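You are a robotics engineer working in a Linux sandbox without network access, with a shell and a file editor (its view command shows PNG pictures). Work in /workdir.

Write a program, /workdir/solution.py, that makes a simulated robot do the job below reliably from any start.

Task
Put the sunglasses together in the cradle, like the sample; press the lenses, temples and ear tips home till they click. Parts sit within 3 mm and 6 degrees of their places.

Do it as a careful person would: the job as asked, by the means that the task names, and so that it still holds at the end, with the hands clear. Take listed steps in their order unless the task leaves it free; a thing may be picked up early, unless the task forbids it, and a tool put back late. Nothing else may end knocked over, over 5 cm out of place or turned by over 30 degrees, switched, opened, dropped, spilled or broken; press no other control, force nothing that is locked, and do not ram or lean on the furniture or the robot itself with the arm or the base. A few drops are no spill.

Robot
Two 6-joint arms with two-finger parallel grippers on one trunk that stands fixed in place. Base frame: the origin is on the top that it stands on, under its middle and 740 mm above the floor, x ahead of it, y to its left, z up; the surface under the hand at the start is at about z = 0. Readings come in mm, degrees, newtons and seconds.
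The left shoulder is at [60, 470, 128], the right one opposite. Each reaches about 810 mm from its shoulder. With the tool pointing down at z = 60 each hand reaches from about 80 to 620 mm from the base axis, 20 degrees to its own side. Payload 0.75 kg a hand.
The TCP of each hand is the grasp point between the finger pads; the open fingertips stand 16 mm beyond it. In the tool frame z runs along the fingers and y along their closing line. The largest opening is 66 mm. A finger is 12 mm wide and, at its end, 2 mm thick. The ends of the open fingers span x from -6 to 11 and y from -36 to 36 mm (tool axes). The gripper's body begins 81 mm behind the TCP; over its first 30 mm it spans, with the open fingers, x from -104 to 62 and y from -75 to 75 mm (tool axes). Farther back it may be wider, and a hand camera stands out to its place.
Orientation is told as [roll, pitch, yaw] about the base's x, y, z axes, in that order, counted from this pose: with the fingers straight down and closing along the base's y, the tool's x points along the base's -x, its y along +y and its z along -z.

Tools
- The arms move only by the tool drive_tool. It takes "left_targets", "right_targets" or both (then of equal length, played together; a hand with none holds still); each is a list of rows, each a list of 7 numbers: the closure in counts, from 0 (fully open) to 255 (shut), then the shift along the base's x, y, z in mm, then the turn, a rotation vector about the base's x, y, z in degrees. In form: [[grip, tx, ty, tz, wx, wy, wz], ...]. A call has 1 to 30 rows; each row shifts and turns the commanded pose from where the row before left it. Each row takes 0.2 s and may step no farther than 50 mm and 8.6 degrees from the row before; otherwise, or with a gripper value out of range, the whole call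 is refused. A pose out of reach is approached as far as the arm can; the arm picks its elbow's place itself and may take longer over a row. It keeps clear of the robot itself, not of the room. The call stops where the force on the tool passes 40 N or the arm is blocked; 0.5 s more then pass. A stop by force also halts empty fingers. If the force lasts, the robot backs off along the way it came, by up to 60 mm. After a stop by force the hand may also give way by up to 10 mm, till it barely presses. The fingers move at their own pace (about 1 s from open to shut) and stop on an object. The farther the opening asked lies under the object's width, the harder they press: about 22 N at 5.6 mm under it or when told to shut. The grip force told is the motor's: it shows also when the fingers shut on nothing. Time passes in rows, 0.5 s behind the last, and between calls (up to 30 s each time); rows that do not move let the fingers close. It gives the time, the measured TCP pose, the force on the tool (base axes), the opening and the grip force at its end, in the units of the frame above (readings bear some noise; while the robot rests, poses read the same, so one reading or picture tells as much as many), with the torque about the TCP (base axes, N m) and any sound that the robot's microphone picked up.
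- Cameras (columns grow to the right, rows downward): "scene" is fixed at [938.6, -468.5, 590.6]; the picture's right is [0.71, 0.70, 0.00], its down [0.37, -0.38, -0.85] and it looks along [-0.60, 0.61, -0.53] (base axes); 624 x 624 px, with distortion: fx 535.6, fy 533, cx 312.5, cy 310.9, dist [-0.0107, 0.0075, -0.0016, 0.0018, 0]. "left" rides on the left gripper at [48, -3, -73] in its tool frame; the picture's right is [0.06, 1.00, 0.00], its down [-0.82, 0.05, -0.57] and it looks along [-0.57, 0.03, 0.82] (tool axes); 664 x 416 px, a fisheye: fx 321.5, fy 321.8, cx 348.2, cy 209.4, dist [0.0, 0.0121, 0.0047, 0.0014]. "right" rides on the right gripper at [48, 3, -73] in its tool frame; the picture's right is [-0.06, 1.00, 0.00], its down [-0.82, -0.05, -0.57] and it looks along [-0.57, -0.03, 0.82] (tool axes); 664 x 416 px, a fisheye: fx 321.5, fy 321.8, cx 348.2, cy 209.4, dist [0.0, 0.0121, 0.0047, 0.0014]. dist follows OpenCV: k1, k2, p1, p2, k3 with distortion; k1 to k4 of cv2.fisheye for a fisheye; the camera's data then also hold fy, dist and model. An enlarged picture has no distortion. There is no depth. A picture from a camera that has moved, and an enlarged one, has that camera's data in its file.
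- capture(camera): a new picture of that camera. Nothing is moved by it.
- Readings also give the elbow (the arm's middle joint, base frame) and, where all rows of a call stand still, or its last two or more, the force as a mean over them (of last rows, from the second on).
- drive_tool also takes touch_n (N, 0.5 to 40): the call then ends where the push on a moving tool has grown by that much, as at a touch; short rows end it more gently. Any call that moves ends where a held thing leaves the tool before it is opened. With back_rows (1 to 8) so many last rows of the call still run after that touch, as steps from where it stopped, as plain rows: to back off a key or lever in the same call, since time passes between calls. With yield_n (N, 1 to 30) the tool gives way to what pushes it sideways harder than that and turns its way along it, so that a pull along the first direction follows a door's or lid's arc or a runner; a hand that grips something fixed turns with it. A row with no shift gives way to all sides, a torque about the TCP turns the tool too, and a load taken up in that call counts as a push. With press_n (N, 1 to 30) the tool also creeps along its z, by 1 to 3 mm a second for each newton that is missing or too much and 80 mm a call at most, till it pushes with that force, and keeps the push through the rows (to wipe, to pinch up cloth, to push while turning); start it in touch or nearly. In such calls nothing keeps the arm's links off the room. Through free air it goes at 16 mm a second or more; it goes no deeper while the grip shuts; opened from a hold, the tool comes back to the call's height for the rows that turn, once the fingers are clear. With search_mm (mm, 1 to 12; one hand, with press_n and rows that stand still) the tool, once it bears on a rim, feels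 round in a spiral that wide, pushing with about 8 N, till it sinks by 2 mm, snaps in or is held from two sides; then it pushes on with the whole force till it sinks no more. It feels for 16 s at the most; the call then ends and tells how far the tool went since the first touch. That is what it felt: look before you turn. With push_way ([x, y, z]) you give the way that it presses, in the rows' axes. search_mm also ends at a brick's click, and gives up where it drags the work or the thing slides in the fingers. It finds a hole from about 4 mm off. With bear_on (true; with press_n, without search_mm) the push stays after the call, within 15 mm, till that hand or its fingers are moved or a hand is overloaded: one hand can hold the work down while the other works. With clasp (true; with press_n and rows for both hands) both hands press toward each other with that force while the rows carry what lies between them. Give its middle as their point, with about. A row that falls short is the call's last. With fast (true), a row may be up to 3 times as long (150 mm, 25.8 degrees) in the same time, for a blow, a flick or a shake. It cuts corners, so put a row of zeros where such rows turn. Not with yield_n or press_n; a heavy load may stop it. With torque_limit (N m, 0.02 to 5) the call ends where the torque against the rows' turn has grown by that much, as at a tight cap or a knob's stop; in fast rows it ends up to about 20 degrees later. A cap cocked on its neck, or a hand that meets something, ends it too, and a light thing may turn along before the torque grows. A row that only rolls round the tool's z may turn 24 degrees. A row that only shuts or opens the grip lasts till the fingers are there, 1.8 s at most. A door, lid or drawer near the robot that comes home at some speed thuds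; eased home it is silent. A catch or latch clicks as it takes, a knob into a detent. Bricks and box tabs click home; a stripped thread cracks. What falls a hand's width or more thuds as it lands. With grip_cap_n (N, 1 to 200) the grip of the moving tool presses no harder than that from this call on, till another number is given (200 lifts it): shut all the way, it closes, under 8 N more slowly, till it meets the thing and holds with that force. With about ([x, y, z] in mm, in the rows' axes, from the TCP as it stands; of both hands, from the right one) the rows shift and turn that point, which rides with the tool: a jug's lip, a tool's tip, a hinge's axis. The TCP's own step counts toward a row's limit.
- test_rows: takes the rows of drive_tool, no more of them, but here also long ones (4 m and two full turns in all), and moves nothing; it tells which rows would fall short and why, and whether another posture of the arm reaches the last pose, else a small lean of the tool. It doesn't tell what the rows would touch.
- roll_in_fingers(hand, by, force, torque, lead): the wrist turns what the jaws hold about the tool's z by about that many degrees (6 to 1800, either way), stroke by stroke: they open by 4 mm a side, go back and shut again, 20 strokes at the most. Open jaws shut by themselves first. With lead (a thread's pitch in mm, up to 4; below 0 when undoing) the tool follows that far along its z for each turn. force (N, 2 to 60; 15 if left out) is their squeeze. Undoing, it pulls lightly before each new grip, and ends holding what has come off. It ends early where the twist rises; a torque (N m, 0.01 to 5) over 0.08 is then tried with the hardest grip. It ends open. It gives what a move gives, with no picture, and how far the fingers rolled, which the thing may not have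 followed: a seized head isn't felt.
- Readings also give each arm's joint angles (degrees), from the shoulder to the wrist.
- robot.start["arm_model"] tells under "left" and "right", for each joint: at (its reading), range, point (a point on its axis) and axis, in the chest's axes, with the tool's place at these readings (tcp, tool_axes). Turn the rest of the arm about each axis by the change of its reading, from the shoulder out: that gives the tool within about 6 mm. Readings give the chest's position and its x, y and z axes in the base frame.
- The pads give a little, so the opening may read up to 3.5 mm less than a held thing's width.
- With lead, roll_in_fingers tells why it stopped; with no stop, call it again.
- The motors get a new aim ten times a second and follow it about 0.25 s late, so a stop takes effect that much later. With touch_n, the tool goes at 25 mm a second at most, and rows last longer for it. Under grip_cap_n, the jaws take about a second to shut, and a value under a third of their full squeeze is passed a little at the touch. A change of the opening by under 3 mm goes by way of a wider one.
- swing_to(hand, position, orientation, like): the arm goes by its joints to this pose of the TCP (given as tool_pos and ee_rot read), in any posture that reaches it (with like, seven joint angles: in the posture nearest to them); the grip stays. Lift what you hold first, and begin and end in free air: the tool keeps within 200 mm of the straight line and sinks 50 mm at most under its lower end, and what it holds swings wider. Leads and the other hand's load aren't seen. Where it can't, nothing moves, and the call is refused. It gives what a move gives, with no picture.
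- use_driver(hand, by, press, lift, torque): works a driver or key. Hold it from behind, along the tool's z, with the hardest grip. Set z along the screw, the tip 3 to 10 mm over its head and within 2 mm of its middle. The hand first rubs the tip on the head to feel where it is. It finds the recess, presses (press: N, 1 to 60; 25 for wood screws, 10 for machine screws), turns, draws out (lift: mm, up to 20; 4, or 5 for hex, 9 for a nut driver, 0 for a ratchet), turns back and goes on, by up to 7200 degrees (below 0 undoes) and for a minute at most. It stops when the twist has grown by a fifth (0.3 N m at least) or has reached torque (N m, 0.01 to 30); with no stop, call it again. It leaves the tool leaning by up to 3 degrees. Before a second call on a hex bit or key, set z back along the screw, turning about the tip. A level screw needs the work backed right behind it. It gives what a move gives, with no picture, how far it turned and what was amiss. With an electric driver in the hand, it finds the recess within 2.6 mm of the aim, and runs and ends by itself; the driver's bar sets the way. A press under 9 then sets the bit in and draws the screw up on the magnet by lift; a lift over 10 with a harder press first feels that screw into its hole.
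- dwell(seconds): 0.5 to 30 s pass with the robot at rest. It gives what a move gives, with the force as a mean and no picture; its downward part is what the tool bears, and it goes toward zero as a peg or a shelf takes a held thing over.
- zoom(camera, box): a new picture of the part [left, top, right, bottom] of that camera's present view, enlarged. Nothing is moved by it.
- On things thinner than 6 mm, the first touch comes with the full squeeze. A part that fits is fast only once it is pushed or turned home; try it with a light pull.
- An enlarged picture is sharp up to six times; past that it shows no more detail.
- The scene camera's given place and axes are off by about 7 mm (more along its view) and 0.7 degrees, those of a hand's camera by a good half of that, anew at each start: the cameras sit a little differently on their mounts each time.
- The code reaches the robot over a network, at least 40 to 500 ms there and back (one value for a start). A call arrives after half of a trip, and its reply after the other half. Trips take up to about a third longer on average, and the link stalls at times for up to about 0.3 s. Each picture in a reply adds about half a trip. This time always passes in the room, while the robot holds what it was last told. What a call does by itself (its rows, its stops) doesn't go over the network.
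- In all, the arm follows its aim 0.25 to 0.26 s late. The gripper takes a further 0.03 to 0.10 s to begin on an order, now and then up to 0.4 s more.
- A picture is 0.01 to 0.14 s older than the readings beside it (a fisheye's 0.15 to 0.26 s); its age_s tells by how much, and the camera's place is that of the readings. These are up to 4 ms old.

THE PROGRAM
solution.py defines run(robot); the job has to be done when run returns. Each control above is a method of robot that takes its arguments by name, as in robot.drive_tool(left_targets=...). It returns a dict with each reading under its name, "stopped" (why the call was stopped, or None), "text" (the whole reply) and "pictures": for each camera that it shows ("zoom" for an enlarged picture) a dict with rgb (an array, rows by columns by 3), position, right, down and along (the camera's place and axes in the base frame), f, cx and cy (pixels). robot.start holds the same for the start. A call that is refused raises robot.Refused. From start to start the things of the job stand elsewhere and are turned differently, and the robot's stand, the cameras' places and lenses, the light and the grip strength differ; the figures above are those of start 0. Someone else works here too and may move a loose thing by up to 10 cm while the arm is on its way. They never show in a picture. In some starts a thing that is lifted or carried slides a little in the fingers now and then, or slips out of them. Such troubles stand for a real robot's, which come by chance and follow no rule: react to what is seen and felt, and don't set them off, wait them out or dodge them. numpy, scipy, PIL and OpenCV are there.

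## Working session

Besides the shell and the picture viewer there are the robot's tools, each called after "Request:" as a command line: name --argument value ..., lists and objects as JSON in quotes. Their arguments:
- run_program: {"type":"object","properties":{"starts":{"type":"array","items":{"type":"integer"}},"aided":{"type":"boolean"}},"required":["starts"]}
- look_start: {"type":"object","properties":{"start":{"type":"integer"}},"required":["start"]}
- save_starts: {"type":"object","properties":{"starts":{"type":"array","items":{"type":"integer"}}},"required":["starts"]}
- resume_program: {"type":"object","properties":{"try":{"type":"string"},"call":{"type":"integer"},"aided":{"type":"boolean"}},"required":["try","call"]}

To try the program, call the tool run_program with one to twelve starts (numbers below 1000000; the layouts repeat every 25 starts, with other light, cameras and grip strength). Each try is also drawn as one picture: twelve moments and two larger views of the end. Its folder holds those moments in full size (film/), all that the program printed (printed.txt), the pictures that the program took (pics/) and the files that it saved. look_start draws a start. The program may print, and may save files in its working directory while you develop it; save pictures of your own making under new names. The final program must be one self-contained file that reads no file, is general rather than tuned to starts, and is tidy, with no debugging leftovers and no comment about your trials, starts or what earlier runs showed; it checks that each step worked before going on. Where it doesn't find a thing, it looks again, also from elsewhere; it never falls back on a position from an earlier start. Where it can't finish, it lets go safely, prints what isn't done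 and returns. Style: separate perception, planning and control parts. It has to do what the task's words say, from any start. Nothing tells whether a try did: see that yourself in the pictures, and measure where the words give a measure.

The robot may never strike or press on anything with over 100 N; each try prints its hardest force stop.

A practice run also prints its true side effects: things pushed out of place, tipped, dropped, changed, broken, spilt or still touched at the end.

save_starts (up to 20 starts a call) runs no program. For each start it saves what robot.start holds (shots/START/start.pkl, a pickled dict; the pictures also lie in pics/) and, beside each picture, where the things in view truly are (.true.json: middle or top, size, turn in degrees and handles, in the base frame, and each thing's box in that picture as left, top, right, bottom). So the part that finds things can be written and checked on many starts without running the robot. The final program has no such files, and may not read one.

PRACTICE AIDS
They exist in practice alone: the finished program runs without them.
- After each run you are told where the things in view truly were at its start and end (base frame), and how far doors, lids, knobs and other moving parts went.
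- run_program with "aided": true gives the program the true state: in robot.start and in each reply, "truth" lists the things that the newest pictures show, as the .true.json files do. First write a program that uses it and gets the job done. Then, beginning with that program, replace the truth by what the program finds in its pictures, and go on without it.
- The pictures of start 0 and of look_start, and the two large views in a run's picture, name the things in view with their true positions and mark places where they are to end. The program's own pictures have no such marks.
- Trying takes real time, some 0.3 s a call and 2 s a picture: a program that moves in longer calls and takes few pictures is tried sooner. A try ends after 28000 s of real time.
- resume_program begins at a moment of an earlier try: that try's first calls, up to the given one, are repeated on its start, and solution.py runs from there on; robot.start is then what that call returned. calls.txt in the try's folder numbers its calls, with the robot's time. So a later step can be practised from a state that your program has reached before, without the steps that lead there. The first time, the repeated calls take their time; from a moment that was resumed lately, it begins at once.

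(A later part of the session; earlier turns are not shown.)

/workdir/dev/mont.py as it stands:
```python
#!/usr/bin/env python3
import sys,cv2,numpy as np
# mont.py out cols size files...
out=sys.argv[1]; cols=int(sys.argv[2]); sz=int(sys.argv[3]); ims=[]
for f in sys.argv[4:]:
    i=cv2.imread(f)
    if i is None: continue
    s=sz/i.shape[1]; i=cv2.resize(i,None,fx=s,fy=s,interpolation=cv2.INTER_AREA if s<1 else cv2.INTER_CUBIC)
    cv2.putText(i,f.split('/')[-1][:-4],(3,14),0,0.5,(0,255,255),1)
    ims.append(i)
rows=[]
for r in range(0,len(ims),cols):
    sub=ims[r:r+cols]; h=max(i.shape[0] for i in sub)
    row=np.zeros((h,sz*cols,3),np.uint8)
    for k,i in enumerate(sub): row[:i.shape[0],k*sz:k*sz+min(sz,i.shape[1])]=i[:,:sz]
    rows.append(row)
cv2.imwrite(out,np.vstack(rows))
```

```bash
cd /workdir && ls runs/028_start133 | grep -v "^ov_\|^ck_" ; for d in runs/02[5-8]*; do echo $d; grep -v settle $d/log.txt | awk '/TRANSFER (left|right) ear tip/{t=$0} /load .* ear tip/{l=$0} /   press/{p=$0} /s sees .* ear tip/{print "   ",substr(t,10),"|",p,"|",$0}' | cut -c1-200; done
```

```text
calls.txt
film
film.png
log.pkl
log.txt
pics
printed.txt
solution.py
runs/025_start111
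runs/026_start111
     |  |   [328] s sees right ear tip 0.97 n90 [ 2.04  0.48 -1.87] [ 0.2 -0.5 -5.3] tr 1.61
    right ear tip right 10 27 1.98 right temple press_again |    press 2 [0.34 0.6  0.1 ] |   [351] s sees right ear tip 0.98 n91 [ 0.94  0.07 -0.71] [ 0.6 -0.1 -0.6] tr 0.78
runs/027_start102
    left ear tip left 10 27 2.27 left temple move |    press 4 [ 0.39  0.15 -0.12] |   [385] s sees left ear tip 0.99 n72 [-0.21  0.46 -0.18] [ 0.4  0.1 -1.9] tr 0.50
    right ear tip left 10 0 1.75 right temple move |    press 7 [ 0.52 -0.81  0.21] |   [423] s sees right ear tip 0.00! n5 [0. 0. 0.] [0. 0. 0.] 
runs/027_start114
    left ear tip left 10 27 2.21 left temple move |    press 4 [-0.1   0.57  0.35] |   [321] s sees left ear tip 1.00 n72 [ 0.09  0.72 -0.28] [0.  0.1 0.1] tr 0.44
    right ear tip left 10 27 2.13 right temple move |    press 4 [-0.66 -0.55  0.34] |   [355] s sees right ear tip 1.00 n71 [-0.64  0.26 -0.17] [-0.1  0.  -0.1] tr 0.62
runs/027_start115
    right ear tip left 10 18 2.08 right temple move |    press 4 [0.46 0.63 0.22] |   [307] s sees right ear tip 1.00 n111 [-0.76  0.85 -0.58] [0.5 0.3 0.1] tr 0.29
    left ear tip left 10 9 1.8 left temple move |    press 4 [0.46 0.63 0.22] |   [333] s sees left ear tip 1.00 n89 [ 1.43  1.51 -1.78] [ 0.5 -0.2  0.1] tr 0.93
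    left ear tip left 10 9 1.84 left temple move |    press 4 [ 0.22 -0.12  0.21] |   [371] s sees left ear tip 0.99 n107 [-0.49  0.66 -0.37] [ 0.4  0.4 -0.4] tr 0.29
runs/027_start120
runs/027_start122
runs/027_start124
runs/028_start116
    right ear tip left 10.1 27 1.7 right temple move |    press 4 [ 0.05  0.01 -0.2 ] |   [384] s sees right ear tip 0.99 n79 [-0.37  0.23  0.07] [-0.2 -0.2 -0.5] tr 0.63
    left ear tip left 10 9 1.84 left temple move |    press 4 [0.14 0.14 0.06] |   [427] s sees left ear tip 1.00 n76 [-0.37  0.61 -0.59] [ 0.6  0.2 -0.4] tr 0.41
runs/028_start130
    right ear tip left 10 36 2.27 right temple move |    press 4 [-0.46  1.01  0.68] |   [291] s sees right ear tip 1.00 n78 [ 0.69 -0.96 -0.58] [-0.3 -0.  -0.3] tr 0.67
    left ear tip left 10 45 4.11 left temple move |    press 4 [-0.8   0.44  0.3 ] |   [326] s sees left ear tip 0.97 n80 [ 1.14 -1.1  -1.13] [-0.4 -0.4  1.2] tr 0.89
runs/028_start133
    left ear tip left 10 35 2.36 left temple move |    press 7 [-1.44  1.44  0.3 ] |   [342] s sees left ear tip 1.00 n71 [ 0.12 -0.28  0.44] [-0.3 -0.  -8.7] tr 1.92
    left ear tip left 10 35 2.36 left temple press_again |    press 2 [ 0.21 -1.31 -0.09] |   [360] s sees left ear tip 1.00 n69 [-2.03 -1.42 -2.93] [-0.3  0.3  4. ] tr 2.26
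    left ear tip left 10 35 2.3 left temple press_again |    press 2 [ 0.57 -0.44 -0.07] |   [378] s sees left ear tip 1.00 n71 [-0.86  0.05 -0.73] [-0.3  0.2  0.8] tr 0.24
    right ear tip left 10 54 5.97 right temple move |    press 4 [ 0.3  -0.55 -0.09] |   [412] s sees right ear tip 1.00 n74 [-0.46  0.13 -0.31] [-0.3 -0.   0.4] tr 0.32
runs/028_start138
    right ear tip left 10 45 3.11 right temple move |    press 4 [-0.21  0.45  0.17] |   [304] s sees right ear tip 1.00 n68 [-0.09  0.51 -0.01] [-0.1 -0.2  0.6] tr 0.51
    left ear tip left 10 36 2.62 left temple move |    press 7 [-0.08  0.51  0.21] |   [338] s sees left ear tip 1.00 n68 [ 0.09  0.   -0.43] [0.5 0.1 0.2] tr 0.66
runs/028_start146
    right ear tip left 10 45 3.0 right temple move |    press 7 [-0.47  0.99  0.1 ] |   [293] s sees right ear tip 1.00 n94 [-0.71  0.91 -0.59] [0.5 0.4 0.3] tr 0.37
    left ear tip left 10 36 2.41 left temple move |    press 4 [-0.06 -0.23 -0.31] |   [327] s sees left ear tip 1.00 n91 [-0.6  0.3 -0.1] [-0.1 -0.   0.3] tr 0.31
runs/028_start148
    right ear tip right 10 -45 5.08 right temple move |    press 4 [-0.05  0.17 -1.01] |   [354] s sees right ear tip 1.00 n55 [ 0.33 -0.23 -0.24] [0.1 0.4 0.4] tr 0.92
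    left ear tip right 10 9 1.86 left temple move |    press 4 [0.27 0.44 0.37] |   [391] s sees left ear tip 0.00! n9 [0. 0. 0.] [0. 0. 0.] 
```

```bash
cd /workdir && cat src/g_eyes.py src/e_belief.py; cat dev/f1.py
```

```text
class Eyes:
    """Takes pictures of things and corrects the world by them."""

    def __init__(self, robot, world):
        self.robot, self.world = robot, world
        self.views = {name: Picture(data) for name, data in robot.start["pictures"].items()}

    def enlarge(self, camera, points, margin):
        """A picture that reaches a margin beyond those points that are in view."""
        view, local = self.views[camera], carry(inverse(self.world.camera(camera).pose), points)
        local = local[(local[:, 2] > 0.62 * np.linalg.norm(local, axis=1)) & view.holds(view.project(local))]
        local = local if len(local) else np.array([30 * Z])
        flat = local[:, :2] / local[:, 2:]
        middle = (flat.min(0) + flat.max(0)) / 2
        half = max(np.ptp(flat, axis=0).max() / 2 + margin / local[:, 2].mean(), view.size[0] / view.focal[0] / 12)
        corners = np.sort(view.project(np.c_[oblong(*middle, half, half), np.ones(4)]), axis=0)
        frame = corners[1:3].clip(0, view.size).ravel().tolist()
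        # A picture is older than its readings, so the arm has to rest first.
        self.world.note(self.robot.dwell(seconds=0.5))
        return Picture(self.robot.zoom(camera=camera, box=frame)["pictures"]["zoom"])

    def corners(self, names):
        return np.vstack([carry(self.world.pose(name), SHAPES[name].coloured) for name in names])

    def unsureness(self, camera, name):
        """The standard deviation, in mm, of a thing's place before a camera."""
        doubt = self.world.belief.doubt(self.world.camera(camera).inverse() @ self.world.estimate(name))
        return np.sqrt(np.linalg.eigvalsh(doubt[:3, :3])[-1])

    def look(self, camera, name, points=None, margin=10.0):
        """Take a picture of a thing, or of some points on it, and fit it."""
        points = self.corners([name]) if points is None else points
        return self.fit(camera, self.enlarge(camera, points, margin + 2.5 * self.unsureness(camera, name)), name)

    def look_at_fingers(self, side):
        """Learn from a hand's fingers how its camera is mounted. Tells whether they were seen clearly."""
        tips, before = FINGERTIP + np.outer((-0.5, 0.5), Y) * self.world.openings[side], self.world.snapshot()
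        picture = self.enlarge(side, carry(self.world.tool(side), tips), 24)
        picture.rgb = np.maximum(picture.rgb, 0.4 * np.percentile(picture.rgb, 75))  # blots out the fingers' inner edges
        clear = self.fit(side, picture, side).support > 0.85
        if not clear:
            self.world.restore(before)
        return clear

    def fit(self, camera, picture, name):
        """Fit a thing to a picture and, if it is found, learn from that."""
        world, placed = self.world, self._placed(camera, name)
        shape, where = placed[0]
        middle = shape.centres.mean(0)
        ray = middle - inverse(where)[:3, 3]
        world.belief.assume("misfit", pose(), spread(0, 0))
        across = 0.08 + norm(ray) * (0.0008 if camera in SIDES else 0.00015)
        world.belief.loosen("misfit", spread((across, across, 0.004 * norm(ray)), (0.3, 0.3, 0.1)), pose(facing(ray), middle))
        estimate = world.camera(camera).inverse() @ world.estimate(name) @ world.belief["misfit"]
        fit, before = Fit(picture, placed, world.belief.doubt(estimate)), world.snapshot()
        if fit.in_view:
            world.belief.learn(estimate, fit.twist, fit.information)
            fit.polish(self._placed(camera, name)[1:])
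            world.restore(before)
        if fit.found:
            world.belief.learn(estimate, fit.twist, fit.information)
        return fit

    def track(self, camera, name, points=None, margin=10.0):
        """Look at a thing that may have shifted a little, by itself or with what it is on.
        False if it should be in view and is not."""
        world, before = self.world, self.world.snapshot()
        fit, base = self.look(camera, name, points, margin), world.parents[name]
        if fit.support > 0.7 or not fit.in_view:
            return True
        results = [(max(fit.support + 0.15, 0.68), fit.found, world.snapshot())]
        plays = [(name, PARTS[name].play)] if name in PARTS else []
        root = world.root(name)
        for loose in (plays, plays + [(root, spread(4, 6) if root in PARTS else spread((4, 4, 0), (0, 0, 2)))]):
            world.restore(before)
            for thing, doubt in loose:
                world.belief.loosen(thing, doubt)
            results.append((self.fit(camera, fit.picture, name).support - 0.02 * len(loose), True, world.snapshot()))
        _, found, best = max(results, key=lambda result: result[0])
        world.restore(best)
        # A tall part seen end on shows little of itself; the part that it stands on vouches for it.
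        if not found and base in PARTS and PARTS[name].tall:
            return self.fit(camera, fit.picture, base).found and self.fit(camera, fit.picture, name).support > 0.35
        return found

    def look_at_load(self, side, landmarks):
        """Look at how a part lies in a hand and tell whether it is seen. The hand's camera sees a tall part's distance
        badly, so the scene camera looks at that too, and at some things near it."""
        world, name = self.world, self.world.load(side)
        views = {side: self.enlarge(side, self.corners([name]), 14)}
        if PARTS[name].tall:
            views["scene"] = self.enlarge("scene", self.corners([name, *landmarks]), 20)
            for landmark in landmarks:
                self.fit("scene", views["scene"], landmark)
        before, held, down = world.snapshot(), shifted(world.belief.poses[name], -FINGERTIP), -world.tool(side)[2, :3] * (1, 0, 1)

        def trial(give, swing=0, sink=0):
            """Fit the part as if it had swung and sunk between the fingers, give or take some mm."""
            world.restore(before)
            world.belief.poses[name] = pose(turn(Y * swing * DEG), FINGERTIP + sink * down) @ held
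            pinch = inverse(world.belief.poses[name]) @ pose(None, FINGERTIP)
            if sink and SHAPES[name].distances(pinch[None, :3, 3]) > 5:
                return -1, [], before
            world.belief.loosen(name, give * spread((1, 0.3, 1), (1, 2.5, 1)), pinch)
            world.belief.loosen(name, give / 3 * PARTS[name].play * (0, 0, 0, 0, 0, 1))
            fits = [self.fit(camera, picture, name) for camera, picture in views.items()]
            return sum(fit.evidence for fit in fits) * (0.8 if swing or sink else 1), [fit for fit in fits if fit.found], world.snapshot()

        best = unmoved = trial(3)
        if not any(fit.support > 0.75 and fit.picture is views[side] for fit in unmoved[1]):
            slides = itertools.product(range(-84, 85, 14), range(0, 41, 8))
            best = max([unmoved] + [trial(3, *slide) for slide in slides], key=lambda result: result[0])
        if best is unmoved and best[1]:
            closer = trial(min(max(fit.travel() for fit in best[1]), 3))
            best = closer if closer[0] > 0.8 * best[0] else best
        seen = any(fit.support > 0.62 for fit in best[1])
        world.restore(best[2] if seen else before)
        return seen

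    def _placed(self, camera, name):
        eye, bodies = inverse(self.world.camera(camera).pose), self.world.bodies()
        bodies.pop((camera, "hand"), None)
        return [(shape, eye @ frame) for shape, frame in [bodies.pop(name), *bodies.values()]]

    def search(self, camera, names, least_score):
        """Look for things anywhere in a camera's view. Tells which were found."""
        world, missing, view = self.world, list(names), None
        world.note(self.robot.dwell(seconds=0.5))
        picture = Picture(self.robot.capture(camera=camera)["pictures"][camera])
        for name in names:
            view = view or self._table_view(camera, picture, missing)
            guesses = [guess for guess in self._guesses(view, name) if self._possible(camera, name, guess[1])]
            for _ in range(2):
                if name in missing and guesses and guesses[0][0] > least_score:
                    near = [norm(difference(frame, guesses[0][1])[:2]) < 110 for _, frame in guesses]
                    if self._confirm(camera, name, list(itertools.compress(guesses, near))):
                        missing, view = [other for other in missing if other != name], None
                    guesses = list(itertools.compress(guesses, np.logical_not(near)))
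        return [name for name in names if name not in missing]

    def _table_view(self, camera, picture, missing):
        """The view from above, without the camera's own fingers and the things that are known."""
        world, eye = self.world, self.world.camera(camera).pose
        sought = [member for name in missing for member in world.family(name)]
        known = [(SHAPES[name], inverse(eye) @ world.pose(name)) for name in world.parents if name not in sought]
        own = [(fingers(world.openings[camera]), inverse(eye) @ world.tool(camera))] if camera in SIDES else []
        return TableView(picture, eye, picture.cover(own, 6), picture.cover(known, 2))

    def _guesses(self, view, name):
        """Scores and poses of a thing, with all that is on it, the best first."""
        world, before, guesses = self.world, self.world.snapshot(), []
        for rest in resting_poses(name):
            rest = shifted(rest, 5 * Z * (name in PARTS))
            world.lay(name, rest)
            marks = [(kind, carry(world.pose(member), points)) for member in world.family(name)
                     for kind, points in MARKS.get(member, ()) if kind != CLEAR or member not in world.parents.values()]
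            guesses += [(score, place @ rest) for score, place in view.candidates(marks)]
        world.restore(before)
        return sorted(guesses, key=lambda guess: -guess[0])

    def _possible(self, camera, name, frame):
        """Whether a pose can be looked at closely, and is not that of the sample, whose parts look like the others."""
        world, middle = self.world, carry(frame, SHAPES[name].centres.mean(0))
        on_sample = name != "sample" and "sample" in world.parents and norm(middle[:2] - world.pose("sample")[:2, 3]) < 55
        return not on_sample and unit(carry(inverse(world.camera(camera).pose), middle))[2] > 0.62

    def _confirm(self, camera, name, guesses):
        """Try scored poses of a thing on a closer picture, and keep the one that fits best."""
        world, before, results = self.world, self.world.snapshot(), []
        world.lay(name, guesses[0][1])
        members = [member for member in world.family(name) if member in MARKS]
        picture = self.enlarge(camera, self.corners(members), 15)
        for score, frame in guesses:
            if score > 0.7 * guesses[0][0]:
                world.restore(before)
                world.lay(name, frame)
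                estimate = world.camera(camera).inverse() @ world.estimate(name) @ pose(frame[:3, :3].T)
                world.belief.learn(estimate, np.zeros(6), np.diag(spread((7, 7, 20), (20, 20, 6)) ** -2))
                fits = [self.fit(camera, picture, member) for member in members]
                support = np.average([fit.support for fit in fits], weights=[len(fit.outline.points) + 1 for fit in fits])
                results.append((support, score, world.snapshot()))
        support, _, best = max(results, key=lambda result: result[0] + result[1] / 2)
        sure = support > 0.65 or name == "sample"
        world.restore(best if sure else before)
        return sure


# ======================================================================================
# Perception: a Kalman filter over the things' poses and the errors of the robot's readings.
# ======================================================================================

class Estimate:
    """A pose, and how each of the unknowns moves it along its own axes."""

    def __init__(self, frame, slopes):
        self.pose, self.slopes = frame, slopes

    def __matmul__(self, other):
        if isinstance(other, Estimate):
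            return Estimate(self.pose @ other.pose, adjoint(inverse(other.pose)) @ self.slopes + other.slopes)
        return Estimate(self.pose @ other, adjoint(inverse(other)) @ self.slopes)

    def inverse(self):
        return Estimate(inverse(self.pose), -adjoint(self.pose) @ self.slopes)


class Belief:
    """Named poses with one covariance for them all."""

    def __init__(self):
        self.poses, self.slots, self.covariance = {}, {}, np.zeros((0, 0))

    def __getitem__(self, name):
        return Estimate(self.poses[name], np.eye(6, len(self.covariance), self.slots[name].start))

    def assume(self, name, frame, deviations):
        """Set a pose afresh, forgetting what was known of it."""
        if name not in self.slots:
            self.slots[name] = slice(len(self.covariance), len(self.covariance) + 6)
            self.covariance = np.pad(self.covariance, (0, 6))
        self.poses[name] = frame
        self.covariance[self.slots[name]] = self.covariance[:, self.slots[name]] = 0
        self.loosen(name, deviations)

    def derive(self, name, estimate):
        """Set a pose to one that follows from the others."""
        self.poses[name] = estimate.pose
        self.covariance[self.slots[name]] = estimate.slopes @ self.covariance
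        self.covariance[:, self.slots[name]] = self.covariance @ estimate.slopes.T

    def loosen(self, name, deviations, about=np.eye(4)):
        """Add doubt to a pose, along the axes of a frame given in it."""
        root = adjoint(about) * deviations
        self.covariance[self.slots[name], self.slots[name]] += root @ root.T

    def doubt(self, estimate):
        return estimate.slopes @ self.covariance @ estimate.slopes.T

    def learn(self, estimate, twist, information):
        """Take in a fit that began at this estimate and moved it by a twist."""
        cross, doubt = self.covariance @ estimate.slopes.T, self.doubt(estimate)
        change = cross @ np.linalg.solve(doubt, twist)
        self.covariance -= cross @ information @ np.linalg.solve(np.eye(6) + doubt @ information, cross.T)
        self.covariance = (self.covariance + self.covariance.T) / 2
        self.poses = {name: nudged(frame, change[self.slots[name]]) for name, frame in self.poses.items()}

    def copy(self):
        other = Belief()
        other.poses, other.slots, other.covariance = dict(self.poses), dict(self.slots), self.covariance.copy()
        return other


exec(open('/workdir/dev/lib2.py').read())
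run,h,a,b=sys.argv[1],sys.argv[2],int(sys.argv[3]),int(sys.argv[4])
K,M=moves(run,h); L=pickle.load(open(f'/workdir/runs/{run}/log.pkl','rb'))
ex={}
for l in open(f'/workdir/runs/{run}/log.txt'):
    m=re.match(r'\s*\[(\d+)\] EXTRA (.*)',l)
    if m: ex[int(m[1])]=m[2][:40]
p0=None
for n,k,ar,aim,q,r,T in M:
    if a<=n<=b and k!='zoom':
        p=carry(K.tool(q),FINGERTIP); p0=p if p0 is None else p0
        Rz=turn(-Z*q[0])
        tau=(aim-q-(9.5*K.jacobian(q,-HAND_LENGTH*Z)[2]/Arm.STIFFNESS))*Arm.STIFFNESS
        print(n,k[:5],'pos',(Rz@(p-p0)).round(1),'aim',(Rz@(carry(K.tool(aim-(9.5*K.jacobian(q,-HAND_LENGTH*Z)[2]/Arm.STIFFNESS)),FINGERTIP)-p)).round(1),'pull',((aim-q)/DEG).round(2),'F',(Rz@r[h+'_ft_force']).round(1),'w',round(r[h+'_gripper_width'],1),round(r[h+'_finger_force']),ex.get(n,''))
print('q',(q/DEG).round())
```

```bash
cd /workdir && python3 dev/f1.py 028_start133 left 330 376; python3 dev/mont.py /tmp/m.jpg 4 400 runs/028_start133/ov_0{325,327,329,332,342,344,362,380}.jpg
```

```text
330 drive pos [0. 0. 0.] aim [-2.1 -4.2  6.7] pull [-0.4  -1.91 -0.24 -0.1  -0.14 -0.41] F [10.9  0.7 -0.3] w 9.2 20 
331 dwell pos [-0.  -0.1  0.1] aim [-2.  -4.2  6.6] pull [-0.39 -1.87 -0.32 -0.08 -0.04 -0.42] F [10.3  1.3  0. ] w 9.2 19 
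333 drive pos [-0.2 -0.6 -6.2] aim [-1.7 -0.7 -0.6] pull [-0.04 -1.19 -0.25 -0.14 -0.08  0.2 ] F [6.3 0.3 1.3] w 9.2 20 
334 drive pos [-0.7 -0.8 -6.2] aim [ 2.   0.5 -0.4] pull [ 0.07 -0.6  -1.16 -0.11  0.03  0.18] F [-7.2 -0.2 -1.6] w 9.2 20 
335 drive pos [ -0.9  -0.7 -13.4] aim [-1.   0.6 -6.7] pull [ 0.12 -0.52 -0.31 -0.31 -0.17  0.49] F [ 2.8 -0.8  2.4] w 9.2 20 
336 drive pos [ -0.9  -1.3 -21.4] aim [ -4.3  -1.  -16. ] pull [-0.18  0.04  0.1   0.38  0.03 -0.09] F [ 1.4 -0.5  6.6] w 9.2 20 
337 drive pos [ -1.9  -1.7 -24.1] aim [ -6.   -0.4 -19.5] pull [-0.07  0.16  0.45  0.15  0.04  0.46] F [-0.9 -0.5  6.1] w 9.2 20 
338 drive pos [ -3.   -1.2 -27. ] aim [ -8.3  -0.4 -23.9] pull [-0.07  0.54  0.3   0.54  0.85  0.13] F [ 2.7  0.6 10.2] w 9.2 20 ['heard: snap'] None
339 drive pos [ -4.7  -0.7 -33.6] aim [ 2.  -1.8  9.7] pull [-0.1  -1.74 -0.75 -0.57 -0.45  0.57] F [ 0.8  0.3 -1.7] w 27.2 0 
340 drive pos [-35.9  14.6  13.9] aim [-2.7  3.4  5.6] pull [ 0.46 -1.86 -0.19 -0.33  0.15  0.05] F [ 8.8 -0.7  0.4] w 27.2 0 
341 dwell pos [-36.3  14.6  13.9] aim [-2.2  3.4  5.7] pull [ 0.46 -1.82 -0.22 -0.37  0.05  0.07] F [ 8.4  0.4 -0.4] w 27.2 0 
343 dwell pos [-36.5  14.8  14. ] aim [-2.1  3.2  5.6] pull [ 0.44 -1.78 -0.25 -0.38  0.05  0.06] F [ 8.1 -0.3 -0.4] w 27.2 0 
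345 drive pos [-25.1  24.2  21.2] aim [ 2.7  2.8 -2.7] pull [ 0.41 -0.38 -1.02 -0.46 -0.14  0.76] F [-8.8 -0.7 -1.7] w 27.2 0 
346 dwell pos [-24.8  23.9  21.4] aim [ 2.4  3.1 -2.9] pull [ 0.41 -0.41 -0.98 -0.32 -0.12  0.49] F [-7.9 -1.2 -0.7] w 27.2 0 
348 drive pos [-19.2  20.5  12.4] aim [ 0.4 -4.  -5.6] pull [-0.3  -0.38 -0.59 -0.45 -0.26  0.52] F [-4.5 -0.6  0.5] w 27.2 0 
349 drive pos [ -7.8   4.5 -17.4] aim [ 2.2 -3.7 -2.9] pull [-0.3  -0.48 -0.84 -0.47 -0.57  0.  ] F [-9.1  0.4 -0.2] w 27.2 0 
350 dwell pos [ -7.5   4.3 -17.3] aim [ 1.9 -3.6 -3. ] pull [-0.28 -0.52 -0.76 -0.47 -0.58  0.02] F [-9.2  0.9 -0.7] w 27.2 0 
352 drive pos [ -2.9   2.3 -23.2] aim [-2.  -4.6 -9.3] pull [-0.4  -0.48  0.12 -0.45 -0.63  0.55] F [0.9 0.1 3.5] w 27.2 0 
353 drive pos [ -0.4  -1.8 -27.5] aim [ 1.  -3.4 -3.5] pull [-0.31 -0.57 -0.74 -0.21 -0.38 -0.02] F [-10.2   0.6  -1.4] w 27.2 0 
354 drive pos [  1.5  -1.5 -27. ] aim [-0.9 -3.6 -3.9] pull [-0.29 -0.65 -0.63 -0.24  0.05  0.  ] F [-0.1  0.3  1.3] w 9.5 19 
355 drive pos [  2.5  -1.7 -26.1] aim [-3.  -3.3  3. ] pull [-0.45 -1.73 -0.1   0.53 -0.02 -0.5 ] F [10.4  0.6  1. ] w 9.5 20 ['heard: pop'] None
356 drive pos [  0.9  -2.9 -26.2] aim [ -6.4   0.9 -12.9] pull [-0.02 -0.57  0.44  0.54  0.27  0.03] F [6.2 0.3 6.6] w 9.4 20 ['heard: snap'] None
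357 drive pos [ -1.5  -1.2 -28.7] aim [ 1.5 -2.2  2.6] pull [-0.18 -1.1  -0.75 -0.33 -0.41 -0.01] F [-7.2  0.3 -2.6] w 27.4 0 
358 drive pos [-31.1  17.5  17.1] aim [-2.5  2.6  5.5] pull [ 0.29 -1.96 -0.01 -0.11 -0.19 -0.13] F [ 8.4 -0.6 -0.4] w 27.4 0 
359 dwell pos [-31.6  17.9  17.2] aim [-2.   2.2  5.4] pull [ 0.23 -1.93  0.01 -0.1  -0.37 -0.11] F [ 7.1 -0.  -1.5] w 27.4 0 
361 dwell pos [-31.7  18.1  17.3] aim [-1.9  2.1  5.3] pull [ 0.22 -1.9  -0.02 -0.1  -0.38 -0.12] F [ 6.7 -1.5 -0.5] w 27.4 0 
363 dwell pos [-31.8  18.1  17.5] aim [-1.8  2.   5.2] pull [ 0.21 -1.86 -0.06 -0.1  -0.36 -0.12] F [ 6.2 -0.4 -1.1] w 27.4 0 
365 drive pos [-25.3   8.2  16.5] aim [-1.6 -2.1 -9.6] pull [-0.18 -0.32 -0.07 -0.23 -0.3   0.04] F [1.1 1.5 3.1] w 27.4 0 
366 drive pos [ -7.5   0.  -15.8] aim [ 2.3 -3.  -1.7] pull [-0.33 -0.44 -1.17  0.09 -0.16  0.01] F [-8.9 -0.1 -2.1] w 27.4 0 
367 dwell pos [ -7.1  -0.2 -15.5] aim [ 1.9 -2.7 -2. ] pull [-0.32 -0.48 -1.08  0.16 -0.16 -0.01] F [-9.3  1.2 -1. ] w 27.4 0 
369 drive pos [ -1.9  -2.5 -20.6] aim [-3.1 -3.  -9.4] pull [-0.35 -0.59  0.2   0.1  -0.42  0.17] F [0.7 1.  2.4] w 27.4 0 
370 drive pos [ -3.6  -2.5 -22.9] aim [ 1.2 -1.7 -2.4] pull [-0.22 -0.56 -0.92  0.19 -0.15 -0.17] F [-9.2  0.9 -1.1] w 27.4 0 
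371 drive pos [ -1.3  -3.8 -26.3] aim [ 2.  -3.1 -2.2] pull [-0.3  -0.53 -0.89 -0.19 -0.45  0.05] F [-8.9  1.3 -0.7] w 27.4 0 
372 drive pos [ -0.7  -3.7 -26. ] aim [ 1.4 -3.2 -2.5] pull [-0.28 -0.53 -0.89 -0.23 -0.26  0.03] F [-6.8  0.9  0.3] w 9.2 20 
373 drive pos [  0.4  -3.3 -25.4] aim [ 0.8  2.3 -3.4] pull [ 0.22 -0.49 -0.97  0.05  0.16  0.27] F [-9.2 -0.8 -0.3] w 9.2 20 ['heard: pop'] None
374 drive pos [ -0.8  -3.2 -26.8] aim [ -6.6  -0.  -13.4] pull [-0.06 -0.64  0.76  0.18 -0.09  0.38] F [2.8 0.3 6.6] w 9.2 20 ['heard: snap'] None
375 drive pos [ -4.3  -2.5 -31.7] aim [ 2.2 -1.2  4.5] pull [-0.06 -1.08 -1.15 -0.25 -0.03  0.01] F [-5.3 -0.5 -2.2] w 27.3 0 
376 drive pos [-33.8  15.4  14.5] aim [-2.7  3.4  5. ] pull [ 0.3  -1.89 -0.11  0.2  -0.02 -0.28] F [ 9.1 -0.5  0.7] w 27.3 0 
q [-10. -10.  90.   0. 110.  -0.]
```

View /tmp/m.jpg

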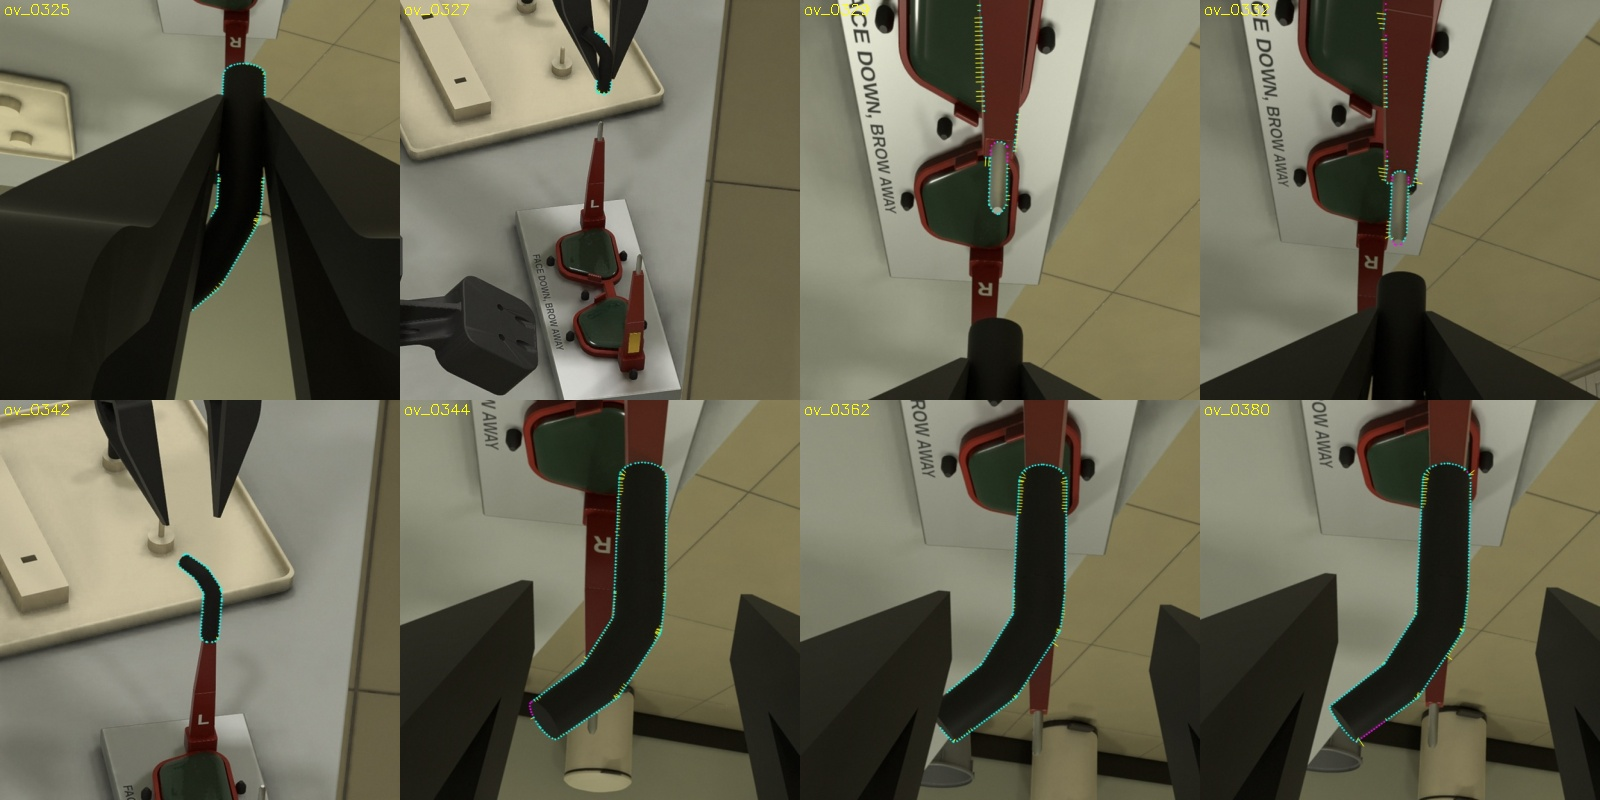

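```bash
cd /workdir && cat dev/lib2.py dev/t10.py dev/t9.py; cat src/d_edges.py src/d_search.py
```

```text
import sys,pickle,json,glob,time,os
for f in sorted(glob.glob('/workdir/src/*.py')): exec(compile(open(f).read(),f,'exec'))
exec(open('/workdir/dev/aid.py').read())
np.set_printoptions(suppress=True,precision=2,linewidth=200)
def sheet(ims,cols,sz,f='/tmp/m.jpg'):
    ims=[cv2.resize(i,(sz,int(sz*ims[0].shape[0]/ims[0].shape[1])),interpolation=cv2.INTER_AREA) for i in ims]
    while len(ims)%cols: ims.append(ims[0]*0)
    cv2.imwrite(f,np.vstack([np.hstack(ims[i:i+cols]) for i in range(0,len(ims),cols)]))
def moves(run,h,T0=None):
    L=pickle.load(open(f'/workdir/runs/{run}/log.pkl','rb')); K=Linkage(L['start'],h); T=T0; out=[]
    for n,k,a,r in L['log']:
        if k=='swing_to' and a['hand']==h: T=pose(Rotation.from_euler('xyz',a['orientation'],degrees=True).as_matrix()@TOOL_DOWN,a['position'])
        if k=='drive_tool' and h+'_targets' in a and T is not None:
            for row in a[h+'_targets']: T=pose(turn(np.array(row[4:])*DEG)@T[:3,:3],T[:3,3]+row[1:4])
        if h+'_tool_pos' in r and T is not None:
            q=K.read(r); out.append((n,k,a,K.solve(T,q),q,r,T))
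    return K,out
def set_state(w,s):
    w.belief.poses,w.belief.slots,w.belief.covariance,w.parents,w.joints,w.openings=dict(s['poses']),{k:v for k,v in s['slots'].items() if k in s['poses']},s['cov'].copy(),dict(s['parents']),dict(s['joints']),dict(s['openings'])
def fmt(d): return f'{d[:3].round(2)} {(d[3:]/DEG).round(2)}'
def load_run(run):
    d=sorted(glob.glob(f'/workdir/runs/{run}*'))[0]; L=pickle.load(open(d+'/log.pkl','rb')); L['dir']=d
    files={}
    for f in sorted(glob.glob(d+'/pics/*.json')):
        j=json.load(open(f)); files.setdefault((tuple(j['position']),j['f'],j['cx'],j.get('age_s')),f[:-5]+'.png')
    L['P']={n:(files.get((tuple(p['position']),p['f'],p['cx'],p.get('age_s'))),p) for n,c,p in L['pics']}
    return L
def pic_of(L,n):
    f,p=L['P'][n]; return Picture(dict(p,rgb=cv2.imread(f)[:,:,::-1]))
exec(open('/workdir/dev/lib2.py').read())
ims=[]
for a in sys.argv[1:]:
    run,n,name=a.split(':'); n=int(n); L=load_run(run); w=World(L['start'])
    S=[s for s in L['studies'] if s.get('search') and s['n']<n][-1]; set_state(w,S['state']); cam=S['camera']
    class R: start=L['start']
    e=Eyes(R,w); pic=pic_of(L,n); e.enlarge=lambda *a:pic; t0=time.time()
    view=e._table_view(cam,pic_of(L,S['n']),[name]); G=[g for g in e._guesses(view,name) if e._possible(cam,name,g[1])]
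    G=[g for g in G if norm(difference(g[1],G[0][1])[:2])<110]; sup=[]; f0=e.fit
    def fit(c,p,m): f=f0(c,p,m); F=w.pose(m); sup.append((round(float(f.support),2),round(yaw_of(F)/DEG),round(np.arccos(F[2,2])/DEG))); return f
    e.fit=fit; ok=e._confirm(cam,name,G); print(a,ok,len(G),sorted(sup)[::-1][:7],w.pose(name)[:3,3].round(),f'{time.time()-t0:.1f}s')
    pl=e._placed(cam,name); ims.append(draw(bgr(pic),pic,Outline(pic,pl),pl[0][1]))
    if ok:
        t0=time.time(); o=Planner(w,name).next_transfer(); print('   plan',o and (o.side,o.grip.width,round(np.arcsin(-o.grip.tool[2,0])/DEG),round(o.cost,1),o.goal.parent,o.goal.pose[:3,3].round()),f'{time.time()-t0:.1f}s')
sheet(ims,4,380)
exec(open('/workdir/dev/lib2.py').read())
for d in sorted(glob.glob(f'/workdir/runs/{sys.argv[1]}*')):
    L=pickle.load(open(d+'/log.pkl','rb')); w=World(L['start'])
    snaps=[int(m[1]) for l in open(d+'/log.txt') if (m:=re.match(r'\s*\[(\d+)\] EXTRA.*snap',l))]
    R={n:r for n,k,a,r in L['log'] if 'left_tool_pos' in r}
    for n in snaps:
        S=[s for s in L['studies'] if s['n']>n and 'prior' in s]; B=[s for s in L['studies'] if s['n']<n][-1]
        set_state(w,B['state'])
        for h in SIDES:
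            p=w.load(h)
            if p and PARTS[p].kind==sys.argv[2]:
                e0=difference(w.pose(p),w.locate(PARTS[p].seat)); w.note(R[n]); e=difference(w.pose(p),w.locate(PARTS[p].seat))
                after=[l.strip() for l in open(d+'/log.txt') if S and l.startswith(f'  [{S[0]["n"]}]')]
                print(d[-12:],n,p,'hover',(e0[3:]/DEG).round(1),'snap',fmt(e),'|',after[0][-60:] if after else '')
# ======================================================================================
# Perception: fitting a shape's outline to a picture.
# ======================================================================================

class Picture:
    """A camera picture with its lens model."""

    def __init__(self, data):
        self.rgb = np.ascontiguousarray(data["rgb"], np.float32)
        self.focal = np.array([data["f"], data.get("fy", data["f"])], float)
        self.centre = np.array([data["cx"], data["cy"]], float)
        self.model = data.get("model", "pinhole")
        self.dist = np.array(data.get("dist", np.zeros(5)), float)
        self.told_pose = pose(Rotation.from_matrix(np.c_[data["right"], data["down"], data["along"]]).as_matrix(),
                              data["position"])
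        self.size = np.array(self.rgb.shape[1::-1])

    def project(self, points):
        """Pixels of points in the camera's frame."""
        flat = points[..., :2] / np.maximum(points[..., 2:], 1e-3)
        square = (flat ** 2).sum(-1, keepdims=True)
        k = self.dist
        if self.model == "fisheye":
            radius = np.sqrt(square) + 1e-9
            angle = np.arctan(radius)
            flat = flat * angle / radius * np.polyval([k[3], k[2], k[1], k[0], 1], angle ** 2)
        elif self.model == "radial":
            skew = np.array([k[3], k[2]])
            flat = flat * (np.polyval([k[4], k[1], k[0], 1], square) + 2 * (flat @ skew)[..., None]) + square * skew
        return flat * self.focal + self.centre

    def holds(self, pixels, margin=0):
        return ((pixels >= margin) & (pixels <= self.size - 1 - margin)).all(-1)

    def cover(self, placed, margin):
        """A mask of the coloured solids of (shape, pose in the camera) pairs, some pixels wider than they are."""
        mask = np.zeros(self.size[::-1], np.float32)
        for corners, colour in (solid for shape, where in placed for solid in moved(where, shape.solids)):
            if colour not in (PLAIN, STROKE) and corners[:, 2].min() > 0:
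                pixels = self.project(np.linspace(corners[:, None], corners, 6).reshape(-1, 3)).clip(-1e4, 1e4)
                cv2.fillConvexPoly(mask, cv2.convexHull(pixels.astype(np.int32)), 1)
        return cv2.dilate(mask, np.ones((2 * margin + 1,) * 2))

    def colours(self, pixels):
        return cv2.remap(self.rgb, pixels.astype(np.float32), None, cv2.INTER_LINEAR, borderMode=cv2.BORDER_REPLICATE)


def strength_of(colour, rgb):
    """A level that is higher on a colour than round it, in any light."""
    red, green, blue = np.moveaxis(np.log(rgb + 12), -1, 0)
    redness = red + 0.6 * blue - 1.6 * green
    return np.select([colour == RED, colour == GOLD, colour == GREEN], [redness, -redness, -redness - 0.3 * red],
                     -np.maximum(red, np.maximum(green, blue)))


class Outline:
    """Points on the outline of one of the (shape, pose in the camera) pairs, where a picture should show it."""

    def __init__(self, picture, placed, spacing=5.0):
        shape, where = placed[0]
        ends = carry(where, shape.points)[shape.edge_ends]
        sides = shape.edge_sides @ where[:3, :3].T
        facing = -np.einsum("esc,ec->es", sides, unit(ends.mean(1)))
        lengths = np.linalg.norm(unit(ends[:, 1]) - unit(ends[:, 0]), axis=1) * picture.focal[0]
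        breadths = (facing * shape.side_areas).max(1) * picture.focal[0] ** 2 / (ends[:, 0] ** 2).sum(1) / (lengths + 1e-9)
        # At a grazing angle a glossy face mirrors the room and pales; of a narrow one, the wrong edge would be taken.
        glossy = np.isin(shape.colours[shape.edge_owners], (RED, GOLD))
        pale = glossy & (facing.max(1) < 0.42)
        contour = ((facing > 0.15 * glossy[:, None]).sum(1) == 1) & (~pale | (breadths > 14))
        # A lens's rim mirrors the room, too, so only its nearer face shows.
        far = (shape.centres - shape.centres.mean(0)) @ inverse(where)[:3, 3] < 0
        lengths *= contour & ~((shape.colours == PLAIN) | (shape.colours == GREEN) & far)[shape.edge_owners]
        marks = np.arange(spacing / 2, lengths.sum() - 1e-6, spacing)
        edge = np.searchsorted(np.cumsum(lengths), marks)
        share = ((np.cumsum(lengths)[edge] - marks) / lengths[edge])[:, None]
        points = ends[edge, 0] * (1 - share) + ends[edge, 1] * share
        inside = (points[:, 2] > 10) & picture.holds(picture.project(points), 6)
        edge, share, points = edge[inside], share[inside], points[inside]

        along = unit(ends[edge, 1] - ends[edge, 0])
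        outward = unit(np.cross(along, points))
        flip = np.sign((outward * sides[edge].sum(1)).sum(1))[:, None]
        owner, depth = shape.edge_owners[edge], np.linalg.norm(points, axis=1)
        rays = unit(unit(points) + np.array([-2, 0.5, 4])[:, None, None] * outward * flip / picture.focal[0])
        nearest, colour = self._first_hits(placed, rays.reshape(-1, 3), np.tile(owner, 3))
        nearest, colour = nearest.reshape(3, -1), colour.reshape(3, -1)
        alike = (colour == shape.colours[owner]) | ((colour == HOLLOW) & (shape.colours[owner] == RED))
        free = nearest > depth * (1 - 15 / max(picture.focal[0], 1200)) - 0.5
        keep = (free[0] | alike[0]) & free[1:].all(0) & ~alike[1:].any(0)
        self.points = carry(inverse(where), points[keep])
        self.tangents = (along * flip)[keep] @ where[:3, :3]
        self.colours = shape.colours[owner[keep]]
        self.faint = np.isin(self.colours, (STEEL, GOLD)) | pale[edge[keep]]
        self.ends, self.share = shape.edge_ends[edge[keep]], share[keep]  # DEV

    @staticmethod
    def _first_hits(placed, rays, owners):
        nearest, colours = np.full(len(rays), np.inf), np.full(len(rays), PLAIN)
        for number, (shape, where) in enumerate(placed):
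            ray, solid, depth = shape.hits(inverse(where)[:3, 3], rays @ where[:3, :3])
            depth = np.where((solid == owners[ray]) & (number == 0), np.nan, depth)
            np.fmin.at(nearest, ray, depth)
            first = depth == nearest[ray]
            colours[ray[first]] = shape.colours[solid[first]]
        return nearest, colours

    def seen(self, picture, where):
        """The points' pixels, their outward normals, and how far each of the six motions moves them along these."""
        points = carry(where, self.points)
        pixels = picture.project(points)
        slopes = (picture.project(points + 0.01 * where[:3, :3].T[:, None]) - pixels) / 0.01
        normals = unit(np.einsum("anp,na->np", slopes, self.tangents)[:, ::-1] * (1, -1))
        shifts = np.einsum("anp,np->na", slopes, normals)
        return pixels, normals, np.c_[shifts, np.cross(self.points, shifts)]


def find_edges(picture, spots, normals, colours, reach):
    """How far along each normal the picture shows an edge of that colour, and whether it shows one."""
    span = int(np.ceil(reach.max())) + 6
    steps = np.arange(-span, span + 1)
    track = spots[:, None] + steps[None, :, None] * normals[:, None]
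    aside = (normals[:, ::-1] * [1, -1])[:, None]
    rgb = sum(picture.colours(track + aside * step) for step in (-1.3, 0, 1.3)) / 3
    kind = colours[:, None]
    level = strength_of(kind, rgb)
    step_height = cv2.filter2D(level, -1, np.array([[0.2, 0.4, 0.4, 0, -0.4, -0.4, -0.2]]))
    stroke_depth = np.minimum(level - np.roll(level, 4, 1), level - np.roll(level, -4, 1))
    strength = np.where(kind == STROKE, 1.5 * stroke_depth, np.where(kind == STEEL, np.abs(step_height), step_height))
    peak = (strength >= np.roll(strength, 1, 1)) & (strength >= np.roll(strength, -1, 1))
    near = steps / (reach[:, None] + 1)
    score = np.tanh(strength / 0.45) * (1 - 0.5 * near ** 2) * (np.abs(near) <= 1) * peak
    best, rows = score.argmax(1).clip(5, 2 * span - 5), np.arange(len(spots))
    found = (score[rows, best] > 0) & (strength[rows, best] > 0.16)

    window = rgb[rows[:, None], best[:, None] + np.arange(-5, 6)]
    contrast = window[:, 1:3].mean(1) - window[:, 8:10].mean(1)
    slope = np.maximum(np.einsum("nsc,nc->ns", window[:, 1:-2] - window[:, 2:-1], contrast), 0)
    slope = np.maximum(slope - 0.25 * slope.max(1, keepdims=True), 0)
    fine = slope @ np.arange(-3.5, 4) / (slope.sum(1) + 1e-9)
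    grey = window.mean(2)
    dip = np.maximum(np.minimum(grey[:, :1], grey[:, -1:]) - grey, 0) ** 2
    fine = np.where(colours == STROKE, dip @ np.arange(-5, 6) / (dip.sum(1) + 1e-9), fine)
    return steps[best] + fine, found


def likely_shifts(picture, spots, normals, colours, reach, count=3):
    """The shifts of a whole outline, up to reach pixels, that best lay it on edges of its colours."""
    scale = max(1.0, reach / 40)
    span = int(reach / scale) + 1
    score = np.zeros((2 * span + 1,) * 2, np.float32)
    for colour in set(colours) - {STEEL}:
        rgb = cv2.erode(picture.rgb, np.ones((int(scale) | 1,) * 2)) if colour == STROKE else picture.rgb
        small = cv2.resize(rgb, None, fx=1 / scale, fy=1 / scale, interpolation=cv2.INTER_AREA)
        level = cv2.GaussianBlur(strength_of(np.array(colour), small), (0, 0), 0.9)
        level = np.pad(level, span + 1, mode="edge")
        down, right = np.gradient(level)
        bends = np.gradient(down)[0], *np.gradient(right)
        for (x, y), (nx, ny) in zip(((spots[colours == colour] + 0.5) / scale).astype(int) + 1, normals[colours == colour]):
            window = np.s_[y:y + 2 * span + 1, x:x + 2 * span + 1]
            if colour == STROKE:
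                fall = -4 * (ny * ny * bends[0][window] + 2 * nx * ny * bends[1][window] + nx * nx * bends[2][window])
            else:
                fall = -nx * right[window] - ny * down[window] - np.abs(ny * right[window] - nx * down[window])
            score += np.clip(fall / 0.12, 0, 1)
    steps = np.stack(np.meshgrid(*[np.arange(-span, span + 1)] * 2), -1)
    score *= 1 - 0.2 * (steps ** 2).sum(-1) / span ** 2
    peaks = (score == cv2.dilate(score, np.ones((7, 7)))) & (score >= 0.6 * score.max())
    return steps[peaks][np.argsort(-score[peaks])[:count]] * scale


class Fit:
    """A shape's pose in the camera as a picture shows it, found from a guess and that guess's covariance."""

    EDGE_NOISE, SWELLING, LEAST_SUPPORT = 1.5, 0.15, 0.5

    def __init__(self, picture, placed, covariance):
        self.picture, self.covariance = picture, covariance
        (self.shape, self.guess), self.others = placed[0], placed[1:]
        self.twist, self.information, self.support = np.zeros(6), np.zeros((6, 6)), 0.0
        self.outline = outline = Outline(picture, placed)
        self.in_view = len(outline.points) >= 12
        if not self.in_view:
            return
        pixels, normals, slopes = outline.seen(picture, self.guess)
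        centre = outline.points.mean(0)
        spot = picture.project(carry(self.guess, centre))
        drift = np.array([picture.project(carry(nudged(self.guess, step), centre)) - spot for step in 1e-4 * np.eye(6)]).T / 1e-4
        scatter = drift @ covariance @ drift.T
        reach = min(3 * np.sqrt(np.linalg.eigvalsh(scatter)[-1]), 280)
        gain = covariance @ drift.T @ np.linalg.inv(scatter + np.eye(2) * (2 + reach / 60) ** 2)
        doubt = covariance - gain @ drift @ covariance
        root = np.linalg.cholesky(doubt)
        _, sizes, ways = np.linalg.svd(slopes @ root / np.sqrt(len(slopes)), full_matrices=False)
        warps = np.outer((0, 1.7, -1.7) if sizes[0] > 1.5 else 0, root @ ways[0])
        for warp, shift in itertools.product(warps, likely_shifts(picture, pixels, normals, outline.colours, reach + 4)):
            twist, information, support = self._settle(outline, gain @ shift + warp, doubt)
            if support >= self.support + 0.05 * warp.any():
                self.twist, self.information, self.support = twist, information, support
            if support > 0.85:
                break

    @property
    def found(self):
        return self.in_view and self.support >= self.LEAST_SUPPORT

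    @property
    def evidence(self):
        """Grows with the length of outline that is seen, and shrinks with the length that is missed."""
        return len(self.outline.points) * max(self.support - 0.4, 0)

    def polish(self, others):
        """Fit again, with the outline of the pose found among the other things' new poses.
        A pose that hides much of the outline is not trusted."""
        length = len(self.outline.points)
        self.outline = Outline(self.picture, [(self.shape, nudged(self.guess, self.twist))] + others)
        self.in_view = len(self.outline.points) >= 12
        if self.in_view:
            doubt = np.linalg.inv(np.linalg.inv(self.covariance) + self.information / 50)
            self.twist, self.information, self.support = self._settle(self.outline, self.twist, doubt)
            self.support *= min(1.8 * len(self.outline.points) / length, 1)

    def travel(self):
        """How far, in mm, the outline was seen to lie from the guess."""
        slopes = self.outline.seen(self.picture, self.guess)[2]
        return np.abs(slopes @ self.twist / np.linalg.norm(slopes[:, :3], axis=1)).max()

    def _settle(self, outline, twist, doubt):
        prior = np.linalg.inv(self.covariance)
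        pixels, normals, slopes = outline.seen(self.picture, nudged(self.guess, twist))
        reach = np.minimum(2.5 * np.sqrt(((slopes @ doubt) * slopes).sum(1)), 50) + 4
        while True:
            offsets, found = find_edges(self.picture, pixels, normals, outline.colours, reach)
            edges = pixels + normals * offsets[:, None]
            for strictness in (1.2, 2, 2.5):
                misses = ((edges - pixels) * normals).sum(1)
                weights = found / (1 + (strictness * misses / reach) ** 2) ** 2 / (self.EDGE_NOISE * reach / 3) ** 2
                # Blur and rounded edges make the whole outline seem a little fatter or thinner, which tells nothing.
                scales = np.linalg.norm(slopes[:, :3], axis=1)
                swelling = weights * scales / (weights @ scales ** 2 + self.SWELLING ** -2)
                gains = (slopes - np.outer(scales, swelling @ slopes)).T * weights
                information = gains @ slopes
                twist = twist + np.linalg.solve(information + prior, gains @ misses - prior @ twist)
                pixels, normals, slopes = outline.seen(self.picture, nudged(self.guess, twist))
            if reach.max() <= 3:
                misses = ((edges - pixels) * normals).sum(1)
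                misses -= scales * np.clip(swelling @ misses, -self.SWELLING, self.SWELLING)
                agree = found & (np.abs(misses) < 0.8 + 0.15 * scales)
                expected = self.picture.holds(pixels, 3) & (agree | ~outline.faint)
                return twist, information, agree.sum() / max(expected.sum(), 0.6 * len(agree))
            reach = np.maximum(reach * 0.65, 3)


class TableView:
    """A wide picture laid out as seen from above, in which to look for things by their marks."""

    CORNER, CELL, ROWS, COLUMNS, BORDER = np.array([-330, -600]), 3.0, 320, 400, 36

    def __init__(self, picture, eye, hidden, known):
        self.picture, self.eye, self.layers = picture, eye, {}
        rgb = cv2.GaussianBlur(picture.rgb, (0, 0), 0.7)
        level, redness = np.log(rgb[..., 1] + 12), strength_of(np.array(RED), rgb)
        ground = cv2.morphologyEx(level, cv2.MORPH_CLOSE, np.ones((int(60 * picture.focal[0] / eye[2, 3]) | 1,) * 2))
        dim = np.clip((ground - level - 0.4) / 0.4, 0, 1)
        reddish = np.clip((redness - np.median(redness) - 0.1) / 0.2, 0, 1) * (ground - level > 0.15)
        clear = (1 - np.maximum(dim, reddish)) * (level > np.percentile(level, 70) - 1)
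        maps = np.dstack([reddish * (1 - known), dim * (1 - reddish) * (1 - known), np.maximum(clear, known)])
        self.maps = cv2.dilate(maps * (1 - hidden[..., None]), np.ones((3, 3)))

    def layer(self, level):
        """The maps for points at one height, made tolerant by a few mm."""
        if level not in self.layers:
            cells = np.dstack(np.broadcast_arrays(*np.indices((self.ROWS, self.COLUMNS)), level))
            points = cells * self.CELL + np.r_[self.CORNER, 0]
            pixels = self.picture.project(carry(inverse(self.eye), points)).astype(np.float32)
            maps = cv2.remap(self.maps, pixels, None, cv2.INTER_LINEAR)
            for share in (0.9, 0.7):
                maps = np.maximum(maps, share * cv2.dilate(maps, cv2.getStructuringElement(cv2.MORPH_CROSS, (3, 3))))
            self.layers[level] = [np.pad(maps[..., kind], self.BORDER) for kind in (REDDISH, DARK, CLEAR)]
        return self.layers[level]

    def candidates(self, marks, count=16):
        """Scores and poses on the table at which these marks match, the best first."""
        yaws, peaks = np.arange(0, 360, 6) * DEG, []
        for yaw in yaws:
            score = 1.0
            for kind, points in marks:
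                cells = np.round(points @ turn(Z * yaw).T / self.CELL + (self.BORDER, self.BORDER, 0)).astype(int)
                score = score * sum(self.layer(z)[kind][x:x + self.ROWS, y:y + self.COLUMNS] for x, y, z in cells) / len(cells)
            for _ in range(3):
                spot = np.unravel_index(score.argmax(), score.shape)
                peaks.append((score[spot] ** (2 / len(marks)), flat_pose(*(self.CORNER + np.array(spot) * self.CELL), 0, yaw)))
                cv2.circle(score, (int(spot[1]), int(spot[0])), 12, 0, -1)
        best = []
        for score, place in sorted(peaks, key=lambda peak: -peak[0]):
            if len(best) < count and all(norm(difference(place, other) / spread(25, 17)) > 1 for _, other in best):
                best.append((score, place))
        return best
```

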